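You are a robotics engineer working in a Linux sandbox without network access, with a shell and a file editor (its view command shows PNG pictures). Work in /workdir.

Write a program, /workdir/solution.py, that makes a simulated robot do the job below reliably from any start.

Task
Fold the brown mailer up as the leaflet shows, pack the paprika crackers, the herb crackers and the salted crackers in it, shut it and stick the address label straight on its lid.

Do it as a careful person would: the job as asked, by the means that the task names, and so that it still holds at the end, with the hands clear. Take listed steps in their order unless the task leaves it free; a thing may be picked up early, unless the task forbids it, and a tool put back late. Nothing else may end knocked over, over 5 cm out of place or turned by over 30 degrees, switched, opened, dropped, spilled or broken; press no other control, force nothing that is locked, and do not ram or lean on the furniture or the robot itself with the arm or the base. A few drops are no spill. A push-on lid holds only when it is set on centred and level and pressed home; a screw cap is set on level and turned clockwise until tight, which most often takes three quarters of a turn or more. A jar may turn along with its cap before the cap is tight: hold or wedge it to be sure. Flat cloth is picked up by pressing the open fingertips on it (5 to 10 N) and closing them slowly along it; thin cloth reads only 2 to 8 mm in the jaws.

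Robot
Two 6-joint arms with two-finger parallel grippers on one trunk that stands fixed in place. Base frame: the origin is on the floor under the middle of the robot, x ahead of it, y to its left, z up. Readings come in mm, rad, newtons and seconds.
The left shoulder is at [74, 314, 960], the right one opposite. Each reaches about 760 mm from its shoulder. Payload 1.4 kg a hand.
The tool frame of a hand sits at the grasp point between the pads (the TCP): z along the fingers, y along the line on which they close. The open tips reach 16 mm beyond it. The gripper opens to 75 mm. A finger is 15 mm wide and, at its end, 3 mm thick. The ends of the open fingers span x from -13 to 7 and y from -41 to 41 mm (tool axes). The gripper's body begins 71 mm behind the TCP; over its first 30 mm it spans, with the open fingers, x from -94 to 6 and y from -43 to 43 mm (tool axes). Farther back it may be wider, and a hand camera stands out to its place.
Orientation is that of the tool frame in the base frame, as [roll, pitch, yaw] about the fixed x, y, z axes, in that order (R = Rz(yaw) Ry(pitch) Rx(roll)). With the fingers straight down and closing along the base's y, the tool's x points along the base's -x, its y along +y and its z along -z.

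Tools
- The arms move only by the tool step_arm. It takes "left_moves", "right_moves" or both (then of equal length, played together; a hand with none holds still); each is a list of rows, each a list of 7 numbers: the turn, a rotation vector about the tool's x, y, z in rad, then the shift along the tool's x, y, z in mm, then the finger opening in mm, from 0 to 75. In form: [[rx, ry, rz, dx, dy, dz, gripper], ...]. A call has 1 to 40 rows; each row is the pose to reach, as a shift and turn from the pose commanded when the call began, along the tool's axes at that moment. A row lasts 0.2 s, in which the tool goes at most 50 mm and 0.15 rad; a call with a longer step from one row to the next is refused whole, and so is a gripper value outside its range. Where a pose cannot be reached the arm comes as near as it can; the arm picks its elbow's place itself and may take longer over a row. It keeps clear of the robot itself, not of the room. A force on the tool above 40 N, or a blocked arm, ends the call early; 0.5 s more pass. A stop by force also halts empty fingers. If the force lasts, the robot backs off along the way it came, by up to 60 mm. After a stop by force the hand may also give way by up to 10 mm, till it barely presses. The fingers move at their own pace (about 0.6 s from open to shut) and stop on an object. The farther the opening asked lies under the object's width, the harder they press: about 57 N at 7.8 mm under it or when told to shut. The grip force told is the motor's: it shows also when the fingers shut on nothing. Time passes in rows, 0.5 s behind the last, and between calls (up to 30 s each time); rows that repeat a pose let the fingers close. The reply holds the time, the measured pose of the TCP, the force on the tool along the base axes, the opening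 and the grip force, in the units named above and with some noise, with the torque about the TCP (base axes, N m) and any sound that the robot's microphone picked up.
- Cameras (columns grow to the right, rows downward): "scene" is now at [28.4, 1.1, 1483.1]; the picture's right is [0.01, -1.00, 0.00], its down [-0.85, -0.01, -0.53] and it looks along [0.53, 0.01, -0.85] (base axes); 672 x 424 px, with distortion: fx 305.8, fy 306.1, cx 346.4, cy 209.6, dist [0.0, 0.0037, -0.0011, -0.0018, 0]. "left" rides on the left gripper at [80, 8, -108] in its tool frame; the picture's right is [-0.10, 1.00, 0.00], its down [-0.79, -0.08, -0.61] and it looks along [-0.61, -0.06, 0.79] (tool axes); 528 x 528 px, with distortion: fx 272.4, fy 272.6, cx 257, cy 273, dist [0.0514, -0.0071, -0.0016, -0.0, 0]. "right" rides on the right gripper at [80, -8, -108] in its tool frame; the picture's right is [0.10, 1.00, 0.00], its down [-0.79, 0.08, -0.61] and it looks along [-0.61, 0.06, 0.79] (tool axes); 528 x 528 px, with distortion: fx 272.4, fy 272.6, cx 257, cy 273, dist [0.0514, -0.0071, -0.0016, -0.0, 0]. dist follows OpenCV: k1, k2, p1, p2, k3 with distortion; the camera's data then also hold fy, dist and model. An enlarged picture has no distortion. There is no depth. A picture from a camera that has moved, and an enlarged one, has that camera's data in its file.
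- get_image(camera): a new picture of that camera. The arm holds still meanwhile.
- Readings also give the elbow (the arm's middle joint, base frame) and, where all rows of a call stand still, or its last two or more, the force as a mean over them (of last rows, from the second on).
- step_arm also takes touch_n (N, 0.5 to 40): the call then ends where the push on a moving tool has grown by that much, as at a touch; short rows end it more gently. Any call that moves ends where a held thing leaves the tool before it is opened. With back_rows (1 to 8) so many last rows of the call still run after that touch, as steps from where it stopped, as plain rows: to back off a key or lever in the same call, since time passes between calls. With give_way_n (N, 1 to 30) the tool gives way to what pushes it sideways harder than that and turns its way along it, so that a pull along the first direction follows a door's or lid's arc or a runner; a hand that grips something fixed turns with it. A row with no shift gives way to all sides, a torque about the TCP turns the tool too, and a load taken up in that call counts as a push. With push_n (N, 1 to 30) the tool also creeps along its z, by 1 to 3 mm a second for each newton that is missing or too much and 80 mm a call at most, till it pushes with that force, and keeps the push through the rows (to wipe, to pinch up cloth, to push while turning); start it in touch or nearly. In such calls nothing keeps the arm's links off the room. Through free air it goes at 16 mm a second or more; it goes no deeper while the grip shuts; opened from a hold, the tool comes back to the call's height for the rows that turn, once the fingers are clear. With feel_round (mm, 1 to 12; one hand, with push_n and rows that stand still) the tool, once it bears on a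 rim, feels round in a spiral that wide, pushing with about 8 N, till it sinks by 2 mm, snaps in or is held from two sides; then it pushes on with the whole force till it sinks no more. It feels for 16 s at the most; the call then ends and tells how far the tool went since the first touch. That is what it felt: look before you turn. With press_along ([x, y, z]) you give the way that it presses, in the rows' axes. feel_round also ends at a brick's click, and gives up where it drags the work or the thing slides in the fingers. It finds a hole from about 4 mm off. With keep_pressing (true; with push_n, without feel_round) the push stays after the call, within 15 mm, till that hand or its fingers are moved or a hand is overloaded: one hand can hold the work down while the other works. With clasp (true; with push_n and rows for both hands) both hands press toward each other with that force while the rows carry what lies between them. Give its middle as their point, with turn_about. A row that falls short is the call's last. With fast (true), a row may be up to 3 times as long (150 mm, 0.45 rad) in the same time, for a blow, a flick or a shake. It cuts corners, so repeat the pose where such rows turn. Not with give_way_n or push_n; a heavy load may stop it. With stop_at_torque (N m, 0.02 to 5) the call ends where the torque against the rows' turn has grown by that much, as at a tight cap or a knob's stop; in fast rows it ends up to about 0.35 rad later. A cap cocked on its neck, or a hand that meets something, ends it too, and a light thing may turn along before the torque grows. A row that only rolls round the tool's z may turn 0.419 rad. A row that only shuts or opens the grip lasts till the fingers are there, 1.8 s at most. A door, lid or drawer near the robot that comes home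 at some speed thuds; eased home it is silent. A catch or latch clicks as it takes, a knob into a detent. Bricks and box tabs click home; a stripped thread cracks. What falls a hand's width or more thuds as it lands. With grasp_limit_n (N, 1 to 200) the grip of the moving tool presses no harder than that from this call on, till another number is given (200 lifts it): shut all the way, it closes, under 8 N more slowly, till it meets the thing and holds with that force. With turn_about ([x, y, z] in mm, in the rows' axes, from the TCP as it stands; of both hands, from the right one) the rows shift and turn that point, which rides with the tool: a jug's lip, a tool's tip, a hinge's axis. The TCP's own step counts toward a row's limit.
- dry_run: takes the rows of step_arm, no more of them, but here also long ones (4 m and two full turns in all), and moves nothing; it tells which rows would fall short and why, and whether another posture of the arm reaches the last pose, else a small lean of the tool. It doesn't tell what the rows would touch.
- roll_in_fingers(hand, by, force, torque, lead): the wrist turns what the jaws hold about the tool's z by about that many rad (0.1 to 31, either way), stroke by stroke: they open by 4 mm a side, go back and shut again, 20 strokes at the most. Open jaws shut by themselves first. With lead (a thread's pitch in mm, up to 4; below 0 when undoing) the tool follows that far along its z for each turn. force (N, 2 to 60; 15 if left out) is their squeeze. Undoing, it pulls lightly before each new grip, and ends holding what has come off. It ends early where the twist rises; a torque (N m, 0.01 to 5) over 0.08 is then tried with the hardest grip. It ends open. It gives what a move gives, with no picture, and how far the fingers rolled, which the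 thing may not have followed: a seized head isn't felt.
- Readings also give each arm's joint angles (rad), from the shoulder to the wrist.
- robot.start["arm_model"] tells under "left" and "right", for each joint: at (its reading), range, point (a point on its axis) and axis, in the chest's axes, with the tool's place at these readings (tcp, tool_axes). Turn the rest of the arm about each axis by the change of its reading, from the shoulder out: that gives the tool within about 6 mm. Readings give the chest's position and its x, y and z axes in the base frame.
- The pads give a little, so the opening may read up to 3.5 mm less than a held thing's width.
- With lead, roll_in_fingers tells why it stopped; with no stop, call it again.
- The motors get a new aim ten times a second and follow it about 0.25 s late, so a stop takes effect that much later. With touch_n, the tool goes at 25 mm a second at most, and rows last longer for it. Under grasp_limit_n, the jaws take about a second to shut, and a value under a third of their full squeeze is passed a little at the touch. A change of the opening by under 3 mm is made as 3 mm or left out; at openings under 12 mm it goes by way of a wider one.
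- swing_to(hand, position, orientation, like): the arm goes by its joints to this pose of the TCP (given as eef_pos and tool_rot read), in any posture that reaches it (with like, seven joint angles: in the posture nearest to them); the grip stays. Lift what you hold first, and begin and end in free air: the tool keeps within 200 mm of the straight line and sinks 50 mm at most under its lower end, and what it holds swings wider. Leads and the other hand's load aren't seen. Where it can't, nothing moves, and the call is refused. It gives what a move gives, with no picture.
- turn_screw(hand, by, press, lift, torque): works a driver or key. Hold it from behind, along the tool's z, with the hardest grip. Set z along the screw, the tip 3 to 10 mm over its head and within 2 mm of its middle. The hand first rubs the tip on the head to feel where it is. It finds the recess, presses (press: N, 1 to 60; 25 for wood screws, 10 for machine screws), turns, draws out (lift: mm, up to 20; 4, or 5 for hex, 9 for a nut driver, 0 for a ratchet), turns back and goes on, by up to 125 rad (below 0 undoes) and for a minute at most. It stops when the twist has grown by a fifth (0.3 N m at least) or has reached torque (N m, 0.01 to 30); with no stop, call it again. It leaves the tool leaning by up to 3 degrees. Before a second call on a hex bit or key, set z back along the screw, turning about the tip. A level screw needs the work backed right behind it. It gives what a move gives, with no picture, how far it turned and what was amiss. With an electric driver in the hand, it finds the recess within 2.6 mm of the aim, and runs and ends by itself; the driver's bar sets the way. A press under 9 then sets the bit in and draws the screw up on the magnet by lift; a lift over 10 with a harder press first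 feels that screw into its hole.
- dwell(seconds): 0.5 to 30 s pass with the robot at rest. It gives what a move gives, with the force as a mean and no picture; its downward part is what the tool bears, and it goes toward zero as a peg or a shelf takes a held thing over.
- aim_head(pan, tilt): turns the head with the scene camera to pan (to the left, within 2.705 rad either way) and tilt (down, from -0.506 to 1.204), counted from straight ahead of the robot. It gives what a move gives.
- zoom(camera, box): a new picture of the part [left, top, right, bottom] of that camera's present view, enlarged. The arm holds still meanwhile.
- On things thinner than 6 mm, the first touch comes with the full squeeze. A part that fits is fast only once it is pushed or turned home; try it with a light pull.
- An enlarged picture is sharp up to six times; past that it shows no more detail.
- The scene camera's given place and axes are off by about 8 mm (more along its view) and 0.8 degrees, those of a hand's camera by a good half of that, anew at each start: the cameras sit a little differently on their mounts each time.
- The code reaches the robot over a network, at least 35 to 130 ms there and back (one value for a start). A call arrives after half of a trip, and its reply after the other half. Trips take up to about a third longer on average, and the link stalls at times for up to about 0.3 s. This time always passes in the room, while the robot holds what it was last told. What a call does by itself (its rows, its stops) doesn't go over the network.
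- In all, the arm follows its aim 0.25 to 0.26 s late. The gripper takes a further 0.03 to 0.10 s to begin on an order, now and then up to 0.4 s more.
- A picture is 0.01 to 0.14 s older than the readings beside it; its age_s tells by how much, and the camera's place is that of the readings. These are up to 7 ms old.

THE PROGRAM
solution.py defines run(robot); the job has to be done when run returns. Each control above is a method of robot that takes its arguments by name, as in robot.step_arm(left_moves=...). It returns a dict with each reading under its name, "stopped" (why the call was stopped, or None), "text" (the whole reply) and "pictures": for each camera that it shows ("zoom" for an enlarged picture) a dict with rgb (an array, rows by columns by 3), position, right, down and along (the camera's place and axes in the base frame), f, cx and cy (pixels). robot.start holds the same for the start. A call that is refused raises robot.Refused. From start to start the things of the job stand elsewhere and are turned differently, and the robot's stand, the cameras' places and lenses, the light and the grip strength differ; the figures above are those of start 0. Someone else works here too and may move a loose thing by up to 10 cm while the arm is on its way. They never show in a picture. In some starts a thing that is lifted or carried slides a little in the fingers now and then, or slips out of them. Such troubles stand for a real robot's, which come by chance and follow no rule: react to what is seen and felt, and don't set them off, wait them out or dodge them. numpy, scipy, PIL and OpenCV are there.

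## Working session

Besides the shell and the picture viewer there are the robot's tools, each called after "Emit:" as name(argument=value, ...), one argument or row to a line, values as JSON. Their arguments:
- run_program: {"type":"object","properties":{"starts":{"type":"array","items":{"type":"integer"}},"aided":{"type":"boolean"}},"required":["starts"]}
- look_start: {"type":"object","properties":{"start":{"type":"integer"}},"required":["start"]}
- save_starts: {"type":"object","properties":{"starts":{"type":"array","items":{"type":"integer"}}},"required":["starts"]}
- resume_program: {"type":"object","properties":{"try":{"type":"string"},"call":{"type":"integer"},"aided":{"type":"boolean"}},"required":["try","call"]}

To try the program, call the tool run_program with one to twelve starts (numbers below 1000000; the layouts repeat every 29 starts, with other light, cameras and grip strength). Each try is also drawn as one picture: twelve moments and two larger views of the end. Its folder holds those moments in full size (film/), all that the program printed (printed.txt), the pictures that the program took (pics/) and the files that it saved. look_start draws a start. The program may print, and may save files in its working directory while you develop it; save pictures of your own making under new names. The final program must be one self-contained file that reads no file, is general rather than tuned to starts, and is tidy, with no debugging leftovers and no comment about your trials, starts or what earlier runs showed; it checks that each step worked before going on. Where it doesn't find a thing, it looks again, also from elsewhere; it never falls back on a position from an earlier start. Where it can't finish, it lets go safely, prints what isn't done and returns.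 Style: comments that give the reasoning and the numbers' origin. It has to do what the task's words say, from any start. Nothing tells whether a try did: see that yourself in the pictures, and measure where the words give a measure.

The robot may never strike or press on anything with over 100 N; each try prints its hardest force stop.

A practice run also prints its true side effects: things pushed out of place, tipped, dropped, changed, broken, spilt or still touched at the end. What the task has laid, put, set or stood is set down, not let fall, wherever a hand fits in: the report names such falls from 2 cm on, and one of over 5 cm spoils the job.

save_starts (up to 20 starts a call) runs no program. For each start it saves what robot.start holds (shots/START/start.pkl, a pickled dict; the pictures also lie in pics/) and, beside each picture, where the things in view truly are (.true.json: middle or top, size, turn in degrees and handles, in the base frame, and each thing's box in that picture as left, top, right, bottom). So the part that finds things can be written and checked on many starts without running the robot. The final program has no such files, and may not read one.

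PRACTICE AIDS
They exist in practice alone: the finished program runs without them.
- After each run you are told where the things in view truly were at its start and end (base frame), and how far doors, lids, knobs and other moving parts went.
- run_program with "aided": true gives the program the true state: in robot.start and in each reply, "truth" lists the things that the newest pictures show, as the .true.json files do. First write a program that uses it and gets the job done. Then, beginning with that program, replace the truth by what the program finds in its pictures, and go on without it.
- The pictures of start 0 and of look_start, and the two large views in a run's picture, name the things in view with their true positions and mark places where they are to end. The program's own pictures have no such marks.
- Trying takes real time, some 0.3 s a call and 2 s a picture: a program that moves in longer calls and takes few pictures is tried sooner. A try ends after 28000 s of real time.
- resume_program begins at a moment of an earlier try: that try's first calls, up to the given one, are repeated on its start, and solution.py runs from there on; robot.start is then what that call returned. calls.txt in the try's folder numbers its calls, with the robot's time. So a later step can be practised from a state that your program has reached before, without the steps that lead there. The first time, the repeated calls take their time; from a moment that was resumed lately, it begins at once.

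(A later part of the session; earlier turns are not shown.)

Emit:
run_program(
  starts=[0,1,2,5],
  aided=true,
)

```text
start 0: the program ran to its end; ended at 344 s after 160 calls; force stops 0; side effects: mailer front is still touched; picture: runs/081_start0/film.png
truly, at the start (base frame, mm): brown mailer middle [451.0, -2.0, 741.0], turned -77.0 degrees; paprika crackers middle [433.0, 319.0, 753.0], turned -85.0 degrees; brown mailer inside top [455.0, -1.0, 743.0], turned -77.0 degrees; herb crackers middle [508.0, 321.0, 753.0], turned -92.0 degrees; salted crackers middle [582.0, 324.0, 753.0], turned -86.0 degrees; address label middle [492.0, -350.0, 815.0], turned -90.0 degrees; brown mailer front wall middle [368.0, -22.0, 741.0], turned to 0.0 degrees (shut 90.0, open 0.0); brown mailer right front ear middle [397.0, -138.0, 741.0], turned to -0.0 degrees (shut 90.0, open 0.0); brown mailer left front ear middle [341.0, 95.0, 741.0], turned to -0.0 degrees (shut 90.0, open 0.0); brown mailer right outer wall middle [480.0, -126.0, 741.0], turned to -0.0 degrees (shut 90.0, open 0.0); brown mailer right wall top middle [488.0, -157.0, 741.0], turned to 0.0 degrees (shut 90.0, open 0.0); brown mailer right inner wall middle [495.0, -188.0, 741.0], turned to 0.0 degrees (shut 90.0, open 0.0); brown mailer left outer wall middle [421.0, 122.0, 741.0], turned to -0.0 degrees (shut 90.0, open 0.0); brown mailer left wall top middle [414.0, 154.0, 741.0], turned to 0.0 degrees (shut 90.0, open 0.0); order tray middle [508.0, 321.0, 746.0], turned -88.0 degrees; brown mailer back wall middle [534.0, 18.0, 741.0], turned to -0.0 degrees (shut 90.0, open 0.0)
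truly, at the end (base frame, mm): brown mailer middle [423.0, 45.0, 742.0], turned -91.0 degrees; paprika crackers middle [433.0, 319.0, 753.0], turned -85.0 degrees; brown mailer inside top [427.0, 45.0, 743.0], turned -91.0 degrees; herb crackers middle [508.0, 321.0, 753.0], turned -92.0 degrees; salted crackers middle [582.0, 324.0, 753.0], turned -86.0 degrees; address label middle [492.0, -350.0, 815.0], turned -90.0 degrees; brown mailer front wall middle [363.0, 46.0, 770.0], turned to 82.9 degrees (shut 90.0, open 0.0); brown mailer left outer wall middle [425.0, 169.0, 756.0], turned to 28.8 degrees (shut 90.0, open 0.0); brown mailer left wall top middle [425.0, 198.0, 771.0], turned to -0.3 degrees (shut 90.0, open 0.0); brown mailer left back ear middle [471.0, 145.0, 777.0], turned to 76.8 degrees (shut 90.0, open 0.0); brown mailer back wall middle [492.0, 44.0, 768.0], turned to 64.7 degrees (shut 90.0, open 0.0); brown mailer left inner wall middle [425.0, 225.0, 786.0], turned to -0.1 degrees (shut 90.0, open 0.0); brown mailer right front ear middle [386.0, -55.0, 772.0], turned to 76.7 degrees (shut 90.0, open 0.0); brown mailer lid middle [527.0, 44.0, 844.0], turned to 0.5 degrees (shut 90.0, open 0.0); brown mailer left lid wing middle [528.0, 152.0, 845.0], turned to 1.9 degrees (shut 90.0, open 0.0); brown mailer right back ear middle [469.0, -60.0, 776.0], turned to 66.0 degrees (shut 90.0, open 0.0)
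truly, parts that move: brown mailer front wall turns from 90 (shut) to 0 (open) degrees: 0 at the start, -3.8 to 132.6 on the way, 82.9 at the end; brown mailer right front ear turns from 90 (shut) to 0 (open) degrees: -0 at the start, -0.9 to 145.2 on the way, 76.7 at the end; brown mailer left front ear turns from 90 (shut) to 0 (open) degrees: -0 at the start, -0.1 to 144.8 on the way, 72.7 at the end; brown mailer right outer wall turns from 90 (shut) to 0 (open) degrees: -0 at the start, -1.9 to 88.8 on the way, 14 at the end; brown mailer right wall top turns from 90 (shut) to 0 (open) degrees: 0 at the start, -0.5 to 8.6 on the way, -0.1 at the end; brown mailer right inner wall turns from 90 (shut) to 0 (open) degrees: 0 at the start, -0.1 to 7.7 on the way, -0.1 at the end; brown mailer left outer wall turns from 90 (shut) to 0 (open) degrees: -0 at the start, -0 to 85 on the way, 28.8 at the end; brown mailer left wall top turns from 90 (shut) to 0 (open) degrees: 0 at the start, -0.3 to 9.1 on the way, -0.3 at the end
quit at raise the right side t 344 wall 1269

start 1: the program ran to its end; ended at 351 s after 160 calls; force stops 0; side effects: mailer front is still touched; picture: runs/081_start1/film.png
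truly, at the start (base frame, mm): brown mailer middle [408.0, -48.0, 741.0], turned -93.0 degrees; paprika crackers middle [403.0, 325.0, 753.0], turned -85.0 degrees; brown mailer inside top [412.0, -48.0, 743.0], turned -93.0 degrees; herb crackers middle [478.0, 328.0, 753.0], turned -92.0 degrees; salted crackers middle [553.0, 331.0, 753.0], turned -86.0 degrees; address label middle [424.0, -404.0, 815.0], turned -94.0 degrees; brown mailer front wall middle [323.0, -44.0, 741.0], turned to 0.0 degrees (shut 90.0, open 0.0); brown mailer right front ear middle [319.0, -164.0, 741.0], turned to -0.0 degrees (shut 90.0, open 0.0); brown mailer right outer wall middle [402.0, -175.0, 741.0], turned to -0.0 degrees (shut 90.0, open 0.0); brown mailer right wall top middle [401.0, -208.0, 741.0], turned to 0.0 degrees (shut 90.0, open 0.0); brown mailer left inner wall middle [417.0, 144.0, 741.0], turned to 0.0 degrees (shut 90.0, open 0.0); brown mailer right inner wall middle [400.0, -239.0, 741.0], turned to 0.0 degrees (shut 90.0, open 0.0); brown mailer left wall top middle [415.0, 112.0, 741.0], turned to 0.0 degrees (shut 90.0, open 0.0); brown mailer left front ear middle [329.0, 76.0, 741.0], turned to -0.0 degrees (shut 90.0, open 0.0); brown mailer back wall middle [494.0, -52.0, 741.0], turned to -0.0 degrees (shut 90.0, open 0.0); brown mailer right back ear middle [487.0, -171.0, 741.0], turned to 0.0 degrees (shut 90.0, open 0.0)
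truly, at the end (base frame, mm): brown mailer middle [451.0, -89.0, 741.0], turned -79.0 degrees; paprika crackers middle [403.0, 325.0, 753.0], turned -85.0 degrees; brown mailer inside top [455.0, -88.0, 743.0], turned -79.0 degrees; herb crackers middle [478.0, 328.0, 753.0], turned -92.0 degrees; salted crackers middle [553.0, 331.0, 753.0], turned -86.0 degrees; address label middle [424.0, -404.0, 815.0], turned -94.0 degrees; brown mailer right front ear middle [435.0, -195.0, 772.0], turned to 76.1 degrees (shut 90.0, open 0.0); brown mailer front wall middle [392.0, -100.0, 770.0], turned to 82.1 degrees (shut 90.0, open 0.0); brown mailer right outer wall middle [474.0, -208.0, 760.0], turned to 39.6 degrees (shut 90.0, open 0.0); brown mailer right inner wall middle [478.0, -228.0, 813.0], turned to 30.8 degrees (shut 90.0, open 0.0); brown mailer right wall top middle [479.0, -231.0, 782.0], turned to 28.0 degrees (shut 90.0, open 0.0); brown mailer right back ear middle [517.0, -178.0, 777.0], turned to 78.3 degrees (shut 90.0, open 0.0); brown mailer back wall middle [520.0, -76.0, 767.0], turned to 62.1 degrees (shut 90.0, open 0.0); brown mailer left front ear middle [397.0, 3.0, 772.0], turned to 77.3 degrees (shut 90.0, open 0.0); brown mailer right lid wing middle [577.0, -175.0, 843.0], turned to 6.5 degrees (shut 90.0, open 0.0); brown mailer lid middle [558.0, -69.0, 842.0], turned to 0.5 degrees (shut 90.0, open 0.0)
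truly, parts that move: brown mailer front wall turns from 90 (shut) to 0 (open) degrees: 0 at the start, -3.4 to 132.3 on the way, 82.1 at the end; brown mailer right front ear turns from 90 (shut) to 0 (open) degrees: -0 at the start, -0 to 145 on the way, 76.1 at the end; brown mailer right outer wall turns from 90 (shut) to 0 (open) degrees: -0 at the start, -4.7 to 91.9 on the way, 39.6 at the end; brown mailer right wall top turns from 90 (shut) to 0 (open) degrees: 0 at the start, -0.3 to 60 on the way, 28 at the end; brown mailer left inner wall turns from 90 (shut) to 0 (open) degrees: 0 at the start, 0 to 7.8 on the way, 1.4 at the end; brown mailer right inner wall turns from 90 (shut) to 0 (open) degrees: 0 at the start, 0 to 67.1 on the way, 30.8 at the end; brown mailer left wall top turns from 90 (shut) to 0 (open) degrees: 0 at the start, -0.1 to 8.7 on the way, 1.3 at the end; brown mailer left front ear turns from 90 (shut) to 0 (open) degrees: -0 at the start, -0 to 146.9 on the way, 77.3 at the end
quit at roll the first side wall over t 351 wall 1266

start 2: the program ran to its end; ended at 398 s after 176 calls; force stops 0; side effects: mailer lid is still touched; mailer left dust is still touched; picture: runs/081_start2/film.png
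truly, at the start (base frame, mm): brown mailer middle [477.0, 116.0, 741.0], turned -82.0 degrees; paprika crackers middle [440.0, 447.0, 753.0], turned -80.0 degrees; brown mailer inside top [481.0, 117.0, 743.0], turned -82.0 degrees; herb crackers middle [515.0, 456.0, 753.0], turned -87.0 degrees; salted crackers middle [589.0, 466.0, 753.0], turned -81.0 degrees; address label middle [420.0, -218.0, 815.0], turned -96.0 degrees; brown mailer right front ear middle [411.0, -15.0, 741.0], turned to -0.0 degrees (shut 90.0, open 0.0); brown mailer front wall middle [393.0, 103.0, 741.0], turned to 0.0 degrees (shut 90.0, open 0.0); brown mailer right outer wall middle [496.0, -10.0, 741.0], turned to -0.0 degrees (shut 90.0, open 0.0); brown mailer right wall top middle [500.0, -42.0, 741.0], turned to 0.0 degrees (shut 90.0, open 0.0); brown mailer right inner wall middle [505.0, -74.0, 741.0], turned to 0.0 degrees (shut 90.0, open 0.0); brown mailer left front ear middle [376.0, 222.0, 741.0], turned to -0.0 degrees (shut 90.0, open 0.0); label feeder middle [462.0, -223.0, 777.0], turned -96.0 degrees; brown mailer right back ear middle [578.0, 10.0, 741.0], turned to 0.0 degrees (shut 90.0, open 0.0); brown mailer left outer wall middle [458.0, 242.0, 741.0], turned to -0.0 degrees (shut 90.0, open 0.0); brown mailer back wall middle [562.0, 128.0, 741.0], turned to -0.0 degrees (shut 90.0, open 0.0)
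truly, at the end (base frame, mm): brown mailer middle [453.0, 145.0, 741.0], turned -66.0 degrees; paprika crackers middle [440.0, 447.0, 753.0], turned -80.0 degrees; brown mailer inside top [457.0, 147.0, 743.0], turned -66.0 degrees; herb crackers middle [515.0, 456.0, 753.0], turned -87.0 degrees; salted crackers middle [589.0, 466.0, 753.0], turned -81.0 degrees; brown mailer left lid wing middle [461.0, 267.0, 855.0], turned to -1.7 degrees (shut 90.0, open 0.0); brown mailer right inner wall middle [509.0, 19.0, 804.0], turned to 50.3 degrees (shut 90.0, open 0.0); brown mailer right front ear middle [442.0, 20.0, 775.0], turned to 52.6 degrees (shut 90.0, open 0.0); brown mailer left back ear middle [443.0, 251.0, 770.0], turned to 75.6 degrees (shut 90.0, open 0.0); brown mailer lid middle [504.0, 168.0, 854.0], turned to 4.5 degrees (shut 90.0, open 0.0); brown mailer right lid wing middle [544.0, 67.0, 855.0], turned to 8.4 degrees (shut 90.0, open 0.0); brown mailer right wall top middle [513.0, 9.0, 775.0], turned to 33.2 degrees (shut 90.0, open 0.0); brown mailer right outer wall middle [503.0, 33.0, 757.0], turned to 31.7 degrees (shut 90.0, open 0.0); brown mailer right back ear middle [523.0, 68.0, 770.0], turned to 81.9 degrees (shut 90.0, open 0.0); brown mailer back wall middle [506.0, 168.0, 771.0], turned to 88.5 degrees (shut 90.0, open 0.0); brown mailer tuck flap middle [500.0, 166.0, 935.0], turned to -0.7 degrees (shut 90.0, open 0.0)
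truly, parts that move: brown mailer right front ear turns from 90 (shut) to 0 (open) degrees: -0 at the start, -0.1 to 143.6 on the way, 52.6 at the end; brown mailer front wall turns from 90 (shut) to 0 (open) degrees: 0 at the start, -3.9 to 131.8 on the way, 23.2 at the end; brown mailer right outer wall turns from 90 (shut) to 0 (open) degrees: -0 at the start, -0 to 90.9 on the way, 31.7 at the end; brown mailer right wall top turns from 90 (shut) to 0 (open) degrees: 0 at the start, -0.1 to 78.1 on the way, 33.2 at the end; brown mailer right inner wall turns from 90 (shut) to 0 (open) degrees: 0 at the start, 0 to 111.5 on the way, 50.3 at the end; brown mailer left front ear turns from 90 (shut) to 0 (open) degrees: -0 at the start, -1 to 142.3 on the way, 71.5 at the end; brown mailer right back ear turns from 90 (shut) to 0 (open) degrees: 0 at the start, -1.4 to 149.9 on the way, 81.9 at the end; brown mailer left outer wall turns from 90 (shut) to 0 (open) degrees: -0 at the start, -4.9 to 88.3 on the way, 30.6 at the end
quit at raise the front wall t 398 wall 1478

start 5: the program ran to its end; ended at 306 s after 143 calls; force stops 1, the hardest at 44 N; side effects: mailer lid is still touched; mailer left dust is still touched; mailer right side is still touched; mailer right inner is still touched; picture: runs/081_start5/film.png
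truly, at the start (base frame, mm): brown mailer middle [450.0, -120.0, 741.0], turned -90.0 degrees; paprika crackers middle [415.0, 313.0, 753.0], turned -174.0 degrees; brown mailer inside top [454.0, -120.0, 743.0], turned -90.0 degrees; herb crackers middle [419.0, 238.0, 753.0], turned 179.0 degrees; salted crackers middle [422.0, 163.0, 753.0], turned -175.0 degrees; address label middle [442.0, -450.0, 815.0], turned -90.0 degrees; brown mailer right front ear middle [366.0, -240.0, 741.0], turned to -0.0 degrees (shut 90.0, open 0.0); brown mailer front wall middle [365.0, -120.0, 741.0], turned to 0.0 degrees (shut 90.0, open 0.0); brown mailer right outer wall middle [450.0, -248.0, 741.0], turned to -0.0 degrees (shut 90.0, open 0.0); brown mailer right wall top middle [450.0, -280.0, 741.0], turned to 0.0 degrees (shut 90.0, open 0.0); brown mailer right inner wall middle [450.0, -312.0, 741.0], turned to 0.0 degrees (shut 90.0, open 0.0); brown mailer left front ear middle [366.0, 0.0, 741.0], turned to -0.0 degrees (shut 90.0, open 0.0); brown mailer right back ear middle [534.0, -240.0, 741.0], turned to 0.0 degrees (shut 90.0, open 0.0); brown mailer back wall middle [536.0, -120.0, 741.0], turned to -0.0 degrees (shut 90.0, open 0.0); brown mailer left outer wall middle [450.0, 8.0, 741.0], turned to -0.0 degrees (shut 90.0, open 0.0); brown mailer left wall top middle [450.0, 40.0, 741.0], turned to 0.0 degrees (shut 90.0, open 0.0)
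truly, at the end (base frame, mm): brown mailer middle [390.0, -93.0, 743.0], turned -99.0 degrees; paprika crackers middle [415.0, 313.0, 753.0], turned -174.0 degrees; brown mailer inside top [394.0, -93.0, 744.0], turned -99.0 degrees; herb crackers middle [419.0, 238.0, 753.0], turned 179.0 degrees; salted crackers middle [422.0, 163.0, 753.0], turned -175.0 degrees; address label middle [442.0, -450.0, 815.0], turned -90.0 degrees; brown mailer right front ear middle [331.0, -180.0, 778.0], turned to 89.4 degrees (shut 90.0, open 0.0); brown mailer left lid wing middle [466.0, 6.0, 856.0], turned to 0.3 degrees (shut 90.0, open 0.0); brown mailer right inner wall middle [378.0, -167.0, 788.0], turned to 110.8 degrees (shut 90.0, open 0.0); brown mailer right wall top middle [375.0, -188.0, 805.0], turned to 23.3 degrees (shut 90.0, open 0.0); brown mailer right outer wall middle [375.0, -190.0, 772.0], turned to 89.8 degrees (shut 90.0, open 0.0); brown mailer right back ear middle [409.0, -192.0, 773.0], turned to 89.5 degrees (shut 90.0, open 0.0); brown mailer left back ear middle [441.0, 6.0, 772.0], turned to 64.9 degrees (shut 90.0, open 0.0); brown mailer lid middle [450.0, -101.0, 856.0], turned to 3.9 degrees (shut 90.0, open 0.0); brown mailer front wall middle [322.0, -83.0, 768.0], turned to 66.3 degrees (shut 90.0, open 0.0); brown mailer back wall middle [448.0, -101.0, 772.0], turned to 85.6 degrees (shut 90.0, open 0.0)
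truly, parts that move: brown mailer right front ear turns from 90 (shut) to 0 (open) degrees: -0 at the start, -0.3 to 148.4 on the way, 89.4 at the end; brown mailer front wall turns from 90 (shut) to 0 (open) degrees: 0 at the start, -3.7 to 131.8 on the way, 66.3 at the end; brown mailer right outer wall turns from 90 (shut) to 0 (open) degrees: -0 at the start, -2.8 to 90.8 on the way, 89.8 at the end; brown mailer right wall top turns from 90 (shut) to 0 (open) degrees: 0 at the start, -0.4 to 60.1 on the way, 23.3 at the end; brown mailer right inner wall turns from 90 (shut) to 0 (open) degrees: 0 at the start, 0 to 111.6 on the way, 110.8 at the end; brown mailer left front ear turns from 90 (shut) to 0 (open) degrees: -0 at the start, -0 to 142 on the way, 71.1 at the end; brown mailer right back ear turns from 90 (shut) to 0 (open) degrees: 0 at the start, 0 to 148.5 on the way, 89.5 at the end; brown mailer back wall turns from 90 (shut) to 0 (open) degrees: -0 at the start, -1.8 to 85.7 on the way, 85.6 at the end
quit at roll the first side wall over: the arm was stopped: stopped in row 4 (right hand): the force on the tool passed its limit at 44 N (the readings are from after the stop); the commanded pose is now the measured one t 306 wall 1104
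```

```bash
cd /workdir; cut -c1-200 runs/081_start5/log.txt
```

```text
===== survey the table call 0 t 0 wall 0 [0. 0. 0.]
gauge [ 450. -120.    0.] [ 448.4 -117.1    0.5] table 740.7234088907674 284.0 {'leaflet': array([ 869.5, -117.1,  890.7]), 'tray': array([415.7, 238.3, 751.7]), 'feeder': array([ 474.1, -446.4,  778.
===== raise the back wall call 4 t 2 wall 7 [ 448.4 -117.1    0.5]
5 LOOK _run_code/raise_back place err [0. 0. 0.] 
6 6s push_out/move x11 L(70,188,50) e(-1,-2,-1) F(-2,1,0) w0.0   
7 9s push_out/move x8 R(70,-188,50) e(1,1,-2) F(-3,0,0) w0.0   
8 LOOK push_out/expect_unmoved place err [0. 0. 0.] 
9 10s raise_back/push_out x2 L(70,188,12) e(-2,-2,0) F(1,0,0) w0.0 R(70,-188,12) e(-1,1,-1) F(1,0,1) w0.0   
10 11s raise_back/push_out x4 L(70,188,1) e(-4,-1,-1) F(-2,0,3) w0.0 R(70,-188,1) e(-4,2,-1) F(-1,1,5) w0.0   
11 12s raise_back/push_out x3 L(60,188,1) e(2,-2,0) F(1,0,2) w0.0 R(60,-188,1) e(4,1,0) F(4,-1,2) w0.0   
12 15s raise_back/push_out x11 L(60,188,1) e(5,3,0) F(3,1,3) w0.0 R(60,-188,1) e(3,2,0) F(4,1,2) w0.0 off(6,12,-1) tilt 0  
13 16s raise_back/push_out x1 L(68,188,15) e(1,2,0) F(-2,0,-1) w0.0 R(68,-188,15) e(-2,3,-1) F(0,0,0) w0.0 off(1,12,-1) tilt 0  
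14 17s raise_back/push_out x2 L(75,188,60) e(1,0,1) F(0,0,0) w0.0 R(75,-188,60) e(-1,3,1) F(0,0,-1) w0.0   
15 LOOK _run_code/raise_back place err [ 0.5 11.9 -0.5] 
16 19s grip_blank/move x8 L(156,149,120) e(2,0,-1) F(-3,1,1) w60.1 off(0,0,0) tilt 0  
17 22s grip_blank/move x12 R(-98,-30,43) e(-1,-1,0) F(0,0,0) w0.0   
18 23s raise_back/grip_blank x3 R(-98,-30,11) e(-3,-1,-1) F(0,0,0) w0.0   
19 25s raise_back/grip_blank x7 R(-96,-30,-16) e(-1,0,-1) F(0,0,2) w0.0 off(-5,0,0) tilt 23  
20 28s raise_back/grip_blank x6 L(152,98,89) e(1,-2,2) F(-2,0,1) w2.1 F=-3 lw=27 off(-8,-2,-1) tilt 23  
21 30s raise_back/grip_blank x5 R(-98,-30,63) e(2,2,2) F(0,-1,0) w0.0 off(-8,-2,-1) tilt 20  
carry left [ 329.5 -129.2   -0.5] -> [ 410.  -139.2   10. ]
22 32s carry/carry x7 L(159,98,81) e(0,3,-6) F(2,0,-1) w2.1 rfe=4 F=0 lw=22 L=2 off(-16,11,-3) tilt 10  
23 33s raise_back/crease_back x1 L(159,98,81) e(0,3,-6) F(0,-1,0) w2.1   
24 35s crease_back/move x6 R(0,-25,83) e(2,0,0) F(-1,1,-1) w0.0   
25 36s raise_back/crease_back x3 R(0,-25,41) e(-2,-2,-4) F(1,0,1) w0.0   
26 38s raise_back/crease_back x7 R(0,-25,3) e(-7,-3,0) F(-3,-1,20) w0.0 L(149,98,69) e(3,0,-8) F(2,0,-1) w2.1 rfe=1 B=20 lw=31 L=10 off(-12,9,-4) tilt 0  
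27 LOOK raise_back/crease_back place err [-13.4   6.6  -3.5] 
28 40s raise_back/crease_back x4 L(148,70,86) e(10,13,-12) F(2,3,-1) w24.4 B=24 lw=28 off(7,-3,-4) tilt 0  
29 44s raise_back/crease_back x18 L(142,70,92) e(2,0,-1) F(-2,1,0) w24.1 B=47 lw=16 L=2  
30 45s raise_back/crease_back x4 R(0,-25,23) e(-5,-2,-1) F(0,0,-1) w0.0 B=43 off(2,-4,-3) tilt 1  
31 48s overfold_back/move x5 R(-12,-178,28) e(0,-1,-1) F(-1,1,0) w64.0   
32 48s raise_back/overfold_back x1 R(-12,-178,11) e(0,0,-2) F(0,0,0) w64.0   
33 51s raise_back/overfold_back x10 R(-12,-178,3) e(-2,-2,0) F(1,0,18) w64.0   
34 56s raise_back/overfold_back x19 L(-54,70,77) e(7,6,-3) F(3,0,2) w24.3 lw=13 L=6 off(-12,-2,1) tilt 0  
35 59s raise_back/overfold_back x15 L(102,105,118) e(-1,-1,0) F(-1,0,1) w35.5 lw=8 L=0 off(5,-1,-4) tilt 0  
36 61s raise_back/overfold_back x6 R(-12,-178,53) e(-1,-2,1) F(0,-1,-1) w64.0 L(93,155,139) e(0,0,-1) F(1,0,-2) w35.5 rw=10 lw=11  
37 LOOK _run_code/raise_back place err [ 4.  0. -4.] B 61>43 rw 0>10
===== raise the back wall call 37 t 61 wall 173 [ 400.6 -132.6    2.5]
38 64s park/move x11 L(31,519,336) e(-1,0,2) F(1,0,0) w35.5 B=63 off(0,0,0) tilt 0  
39 68s park/move x16 R(-18,-255,343) e(-2,0,1) F(-1,1,-1) w64.0   
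40 LOOK _run_code/raise_back place err [0. 0. 0.] B 43>63
41 71s raise_back/move x11 L(94,151,148) e(-2,0,-2) F(-1,1,0) w43.6   
42 72s _run_code/raise_back x5 L(112,70,112) e(-1,0,-1) F(-1,0,1) w43.6   
43 76s overfold_back/move x16 R(-12,-178,28) e(-2,0,-1) F(-2,0,1) w64.0   
44 77s raise_back/overfold_back x1 R(-12,-178,11) e(-1,0,0) F(1,0,1) w64.0   
45 79s raise_back/overfold_back x9 R(-12,-178,3) e(-1,-1,0) F(0,-1,20) w64.0   
46 83s raise_back/overfold_back x17 L(-54,70,77) e(6,3,2) F(3,0,2) w23.7 ro=-2 L=6 off(-4,1,1) tilt 1  
47 87s raise_back/overfold_back x15 L(102,105,118) e(-2,0,1) F(-2,1,1) w35.5 lw=8 L=0 off(8,2,-2) tilt 0  
48 89s raise_back/overfold_back x6 R(-12,-178,53) e(0,2,1) F(0,0,0) w64.0 L(93,155,139) e(-1,1,-1) F(0,-1,-1) w35.5 ro=0  
49 LOOK _run_code/raise_back place err [ 8.   2.1 -2. ] 
===== raise the front wall call 49 t 89 wall 252 [ 408.6 -130.5    0.5]
50 90s take/move x1 L(93,154,128) e(0,1,1) F(-2,0,1) w35.5 off(0,0,0) tilt 0  
51 92s raise_front/take x8 L(104,99,105) e(-1,0,0) F(0,0,1) w2.1 lw=20  
carry left [ 408.6 -130.5    0.5] -> [ 410.  -130.5    5. ]
52 94s carry/carry x3 L(104,99,105) e(-2,-1,1) F(2,-1,-1) w2.1   
53 96s raise_front/lift_front x7 L(158,98,54) e(3,-1,3) F(-3,1,1) w2.1 B=59 lw=28 L=2 off(6,0,0) tilt 40  
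54 99s take/move x9 R(-87,-97,125) e(0,0,-3) F(0,0,0) w56.0 off(9,-2,0) tilt 37  
55 102s lift_front/take x8 R(-61,-60,86) e(4,0,1) F(0,0,3) w2.3 F=20 B=56 L=0 off(6,-1,0) tilt 33  
56 105s lift_front/let_go x7 L(162,158,90) e(0,2,-2) F(3,0,-1) w24.1 lw=12  
57 107s lift_front/move x11 L(44,516,336) e(1,1,2) F(1,-1,1) w24.1   
58 109s raise_front/lift_front x6 R(-62,-60,31) e(9,-1,4) F(-2,0,2) w2.3 F=73 off(10,-1,1) tilt 3  
carry right [ 410.  -130.5    5. ] -> [ 410.  -140.5  -15. ]
59 112s carry/carry x9 R(-62,-60,31) e(13,5,9) F(2,0,1) w2.3 F=70 off(14,4,1) tilt 5  
60 115s raise_front/overfold_front x10 R(-36,-60,23) e(4,0,1) F(-1,2,4) w2.3 F=131 B=41 rw=1 off(6,-1,0) tilt 0  
61 118s raise_front/overfold_front x10 R(-59,-60,31) e(1,-1,1) F(1,0,0) w2.3 F=83 B=49 rw=4 off(1,-5,-1) tilt 1  
===== fold the left ears in call 61 t 118 wall 364 [ 410.  -140.5  -15. ]
carry right [ 410.  -140.5  -15. ] -> [ 430.  -140.5    5. ]
62 121s carry/carry x9 R(-59,-60,31) e(-1,-1,0) F(-1,0,1) w2.3 off(-1,-2,0) tilt 0  
63 122s fold_ears/bear x6 R(-59,-60,31) e(-2,-2,-2) F(0,0,12) w2.3   
64 LOOK _run_code/fold_ears place err [-2.3 -2.8  0.5] B 63>50 rw 10>4
65 126s push_ear/move x11 L(88,173,55) e(2,0,0) F(-2,1,1) w0.0   
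66 132s fold_ears/push_ear x23 L(52,62,28) e(-2,3,-4) F(-2,2,1) w0.0 B=60 lbe=131 off(2,-9,-3) tilt 0  
67 134s fold_ears/push_ear x7 L(40,146,68) e(0,1,-1) F(1,-1,-2) w0.0 lbe=66  
68 LOOK _run_code/fold_ears place err [ 3.1 -9.  -3. ] B 50>60 lbe 76>66
69 138s push_ear/move x8 L(-84,173,57) e(0,0,-1) F(0,-1,-1) w0.0 off(0,0,0) tilt 0  
70 145s fold_ears/push_ear x28 L(-37,62,21) e(7,1,3) F(2,0,0) w0.0 lfe=142  
71 146s fold_ears/push_ear x7 L(-22,146,52) e(0,1,-3) F(0,-1,0) w0.0 lfe=71  
72 150s fold_ears/move x12 L(2,540,336) e(4,4,-3) F(1,1,1) w0.0   
73 LOOK _run_code/fold_ears place err [0. 0. 0.] 
===== fold the right ears in call 73 t 150 wall 503 [ 430.7 -152.3    2.5]
carry right [ 430.7 -152.3    2.5] -> [ 430.  -142.3    0. ]
74 152s carry/carry x4 R(-57,-51,31) e(1,-1,1) F(1,0,0) w2.3 off(1,7,2) tilt 1  
75 154s take_over/let_go x6 R(-59,-82,71) e(1,-1,-1) F(0,0,-1) w30.4 F=66  
76 157s take_over/move x16 R(-37,-246,343) e(-1,0,2) F(0,0,-2) w30.4   
77 LOOK take_over/take_front place err [1.6 6.  3.5] F 85>66
78 161s take/move x13 L(-78,70,74) e(-1,-3,-1) F(0,2,0) w44.5 off(0,0,0) tilt 0  
79 164s take_front/take x7 L(-72,45,31) e(8,-7,8) F(0,0,1) w2.6 F=79 off(1,-6,0) tilt 1  
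80 164s take_over/take_front x2 L(-59,45,31) e(2,-3,5) F(-1,2,0) w2.6 F=84 off(2,-4,0) tilt 0  
carry left [ 431.6 -136.3    3.5] -> [480.  -86.3 -45. ]
81 169s carry/carry x18 L(-59,45,31) e(5,-1,5) F(-2,-1,0) w2.6 off(7,-1,-1) tilt 0  
82 171s fold_ears/bear x6 L(-59,45,31) e(4,0,2) F(1,1,13) w2.6   
83 LOOK _run_code/fold_ears place err [ 4.2 -5.5 -0.5] 
84 176s push_ear/move x10 R(88,-173,55) e(-1,1,-1) F(0,0,1) w0.0 off(0,0,0) tilt 0  
85 181s fold_ears/push_ear x26 R(48,-62,27) e(-3,-3,-4) F(-2,-2,1) w0.0 rbe=148  
86 183s fold_ears/push_ear x7 R(34,-146,65) e(1,1,2) F(0,1,0) w0.0 rbe=74  
87 LOOK _run_code/fold_ears place err [0. 0. 0.] 
88 188s push_ear/move x8 R(-84,-173,56) e(-1,0,-1) F(0,-2,-1) w0.0   
89 193s fold_ears/push_ear x23 R(-38,-62,22) e(1,-3,-2) F(0,-1,1) w0.0 rfe=148  
90 195s fold_ears/push_ear x7 R(-22,-146,54) e(0,0,1) F(1,0,-1) w0.0 rfe=75  
91 198s fold_ears/move x10 R(148,-272,343) e(-1,-1,1) F(0,0,-1) w0.0   
92 LOOK _run_code/fold_ears place err [0. 0. 0.] 
===== raise the left side call 92 t 198 wall 690 [484.2 -91.8 -45.5]
carry left [484.2 -91.8 -45.5] -> [480.  -91.8 -40. ]
93 200s carry/carry x4 L(-66,45,31) e(9,-2,6) F(2,1,0) w2.6 off(5,1,0) tilt 0  
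94 202s take_over/let_go x6 L(-70,70,74) e(1,0,0) F(-1,0,0) w29.6 F=67  
95 206s take_over/move x19 L(-363,321,336) e(1,5,-3) F(2,1,2) w29.6   
96 LOOK take_over/take_front place err [ 4.2 -2.   0.5] F 83>67
97 209s take/move x9 R(-78,-70,74) e(-1,-3,0) F(-1,-1,1) w44.1 off(0,0,0) tilt 0  
98 211s take_front/take x7 R(-72,-45,31) e(3,2,1) F(1,0,0) w2.5 F=80 off(-7,3,0) tilt 0  
99 212s take_over/take_front x2 R(-59,-45,31) e(0,1,1) F(0,-1,1) w2.5 F=83 off(-1,4,1) tilt 0  
carry right [484.2 -93.8 -39.5] -> [ 450.  -143.8  -20. ]
100 216s carry/carry x9 R(-59,-45,31) e(4,2,2) F(2,1,-1) w2.5 off(3,4,0) tilt 1  
101 LOOK raise_flap/lift_flap place err [4.6 2.7 0.5] 
102 219s lift_flap/move x10 L(0,250,80) e(0,-1,-2) F(2,1,0) w0.0 off(-1,0,0) tilt 1  
103 220s raise_flap/lift_flap x2 R(-63,-56,42) e(2,-1,1) F(1,0,0) w2.5 ro=8 off(-2,-4,0) tilt 10  
104 222s raise_flap/lift_flap x9 L(0,198,9) e(0,-2,-4) F(3,1,0) w0.0   
105 224s raise_flap/lift_flap x4 L(0,185,56) e(-1,3,-9) F(2,1,0) w0.0 R(-63,-49,31) e(2,-1,0) F(0,-2,8) w2.5 ro=0 lo=22 lt=9 li=8 off(-1,-4,-1) tilt 0  
106 226s raise_flap/lift_flap x9 L(0,89,103) e(1,4,-5) F(1,2,-1) w0.0 lfe=89 lo=87 lbe=88  
107 228s raise_flap/lift_flap x8 L(0,220,85) e(2,5,-1) F(-4,-1,0) w0.0 lfe=78 lo=39 lt=1 li=1  
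108 231s raise_flap/move x10 L(-220,483,336) e(1,5,-6) F(1,0,0) w0.0   
109 LOOK _run_code/raise_flap place err [-1. -4. -1.] lfe 71>78 lbe 65>88
===== raise the right side call 109 t 231 wall 808 [ 453.7 -145.1  -20.5]
110 234s take_over/let_go x7 R(-66,-71,74) e(-3,-1,-1) F(0,0,-1) w30.6 F=67 lfe=71 off(0,0,0) tilt 0  
111 237s take_over/move x11 R(29,-249,343) e(-2,-1,3) F(0,-1,-1) w30.6   
112 LOOK take_over/take_front place err [0. 0. 0.] F 84>67 lfe 78>71
113 241s take/move x16 L(-78,70,74) e(3,-3,5) F(1,-1,0) w44.5 lbe=66  
114 243s take_front/take x7 L(-72,45,31) e(9,-4,6) F(0,-1,-1) w2.6 F=79 lo=36  
115 244s take_over/take_front x2 L(-59,45,31) e(4,-2,5) F(-3,2,1) w2.6 F=83 lfe=74 lo=31 off(6,-3,-1) tilt 0  
carry left [ 453.7 -145.1  -20.5] -> [ 400.  -175.1  -20. ]
116 247s carry/carry x6 L(-59,45,31) e(9,-2,6) F(0,0,0) w2.6 off(13,0,0) tilt 0  
117 LOOK raise_flap/lift_flap place err [12.  -4.4  0.5] lo 39>30 lbe 88>65
118 250s lift_flap/move x10 R(0,-250,80) e(0,1,0) F(0,0,0) w0.0 off(0,0,0) tilt 0  
119 251s raise_flap/lift_flap x2 L(-71,53,43) e(7,0,4) F(3,-2,0) w2.6 off(-4,2,-1) tilt 10  
120 254s raise_flap/lift_flap x9 R(0,-198,9) e(-1,0,-1) F(0,-1,-1) w0.0   
121 255s raise_flap/lift_flap x4 R(0,-185,56) e(-2,-1,0) F(1,-1,0) w0.0 L(-71,46,31) e(3,-2,3) F(0,0,7) w2.6 ro=29 rt=7 ri=7 lo=27 off(-5,-1,-1) tilt 0  
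122 258s raise_flap/lift_flap x9 R(0,-89,103) e(0,-1,0) F(1,-1,1) w0.0 rfe=90 ro=90 rbe=90  
123 260s raise_flap/lift_flap x8 R(0,-220,85) e(-2,0,-1) F(-1,1,1) w0.0 ro=42 rt=1 ri=1  
124 262s raise_flap/move x9 R(52,-203,343) e(-2,-1,3) F(-1,-1,-1) w0.0 rfe=78  
125 LOOK _run_code/raise_flap place err [-5.  1. -1.] rbe 74>90
===== roll the first side wall over call 125 t 262 wall 934 [ 407.  -178.5  -20.5]
carry left [ 407.  -178.5  -20.5] -> [380.  -88.5 -10. ]
126 267s carry/carry x6 L(-67,45,31) e(7,-5,6) F(1,-2,0) w2.6 off(1,-5,-1) tilt 0  
127 269s roll_side/let_go x6 L(-71,70,74) e(2,1,1) F(2,-1,-2) w29.6 rfe=75 F=67 lfe=71  
128 272s roll_side/move x15 L(-54,474,336) e(4,5,-5) F(0,0,-1) w29.6 rbe=74  
129 LOOK _run_code/roll_side place err [ 0.2 -5.2 -0.5] F 83>67 rbe 90>74
130 277s take/move x19 L(117,151,134) e(4,1,-3) F(-2,0,0) w69.5 off(0,0,0) tilt 0  
131 280s pull_lid_upright/take x9 L(108,72,93) e(2,-2,3) F(2,1,0) w2.3 lo=30 lw=0 L=13 off(16,-1,0) tilt 2  
132 283s roll_first_side/pull_lid_upright x13 L(55,72,106) e(1,3,-10) F(2,2,6) w2.3 B=83 lo=20 L=5 off(-6,2,1) tilt 0  
133 LOOK roll_first_side/pull_lid_upright place err [-6.   2.9  1. ] lo 29>20 lw 11>0 L 0>5
134 286s stand_flap_up/move x9 R(-22,-225,78) e(0,0,-1) F(0,1,1) w0.0 off(0,0,0) tilt 0  
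135 287s roll_first_side/stand_flap_up x3 R(-5,-190,47) e(-1,0,0) F(0,-1,1) w0.0 ro=37  
136 290s roll_first_side/stand_flap_up x9 R(-33,-121,87) e(1,-2,2) F(0,0,1) w55.9 rfe=89 ro=88 rt=4 rbe=89  
137 293s roll_side/roll_first_side x16 R(-69,-63,60) e(0,-2,-1) F(-1,-1,3) w72.9 rfe=100 F=64 rt=60 ri=15  
138 296s roll_side/roll_first_side x10 R(-35,-65,48) e(-14,-3,-4) F(-6,-1,6) w46.1 rfe=96 rt=40 ri=70 rbe=95 lw=-1 off(12,0,3) tilt 0  
139 299s roll_side/roll_first_side x12 R(-5,-81,50) e(-11,0,-5) F(-2,1,3) w59.4 rfe=87 rt=37 ri=77 rbe=89  
140 301s roll_first_side/fold_inner_down x9 R(-5,-90,19) e(-8,6,15) F(-11,-4,30) w37.2 rt=22 ri=110  
141 305s roll_first_side/seat x10 R(-5,-94,17) e(-6,10,19) F(-11,-4,25) w35.4   
142 306s roll_first_side/seat x9 R(-11,-80,39) e(0,0,0) F(-1,-1,2) w35.1 off(14,2,1) tilt 1  STOP stopped in row 4 (right hand): the force on the tool passed its limit at 44 N (the reading
TROUBLE roll the first side wall over the arm was stopped: stopped in row 4 (right hand): the force on the tool passed its limit at 44 N (the readings are from after the stop); the commanded pose is n
```

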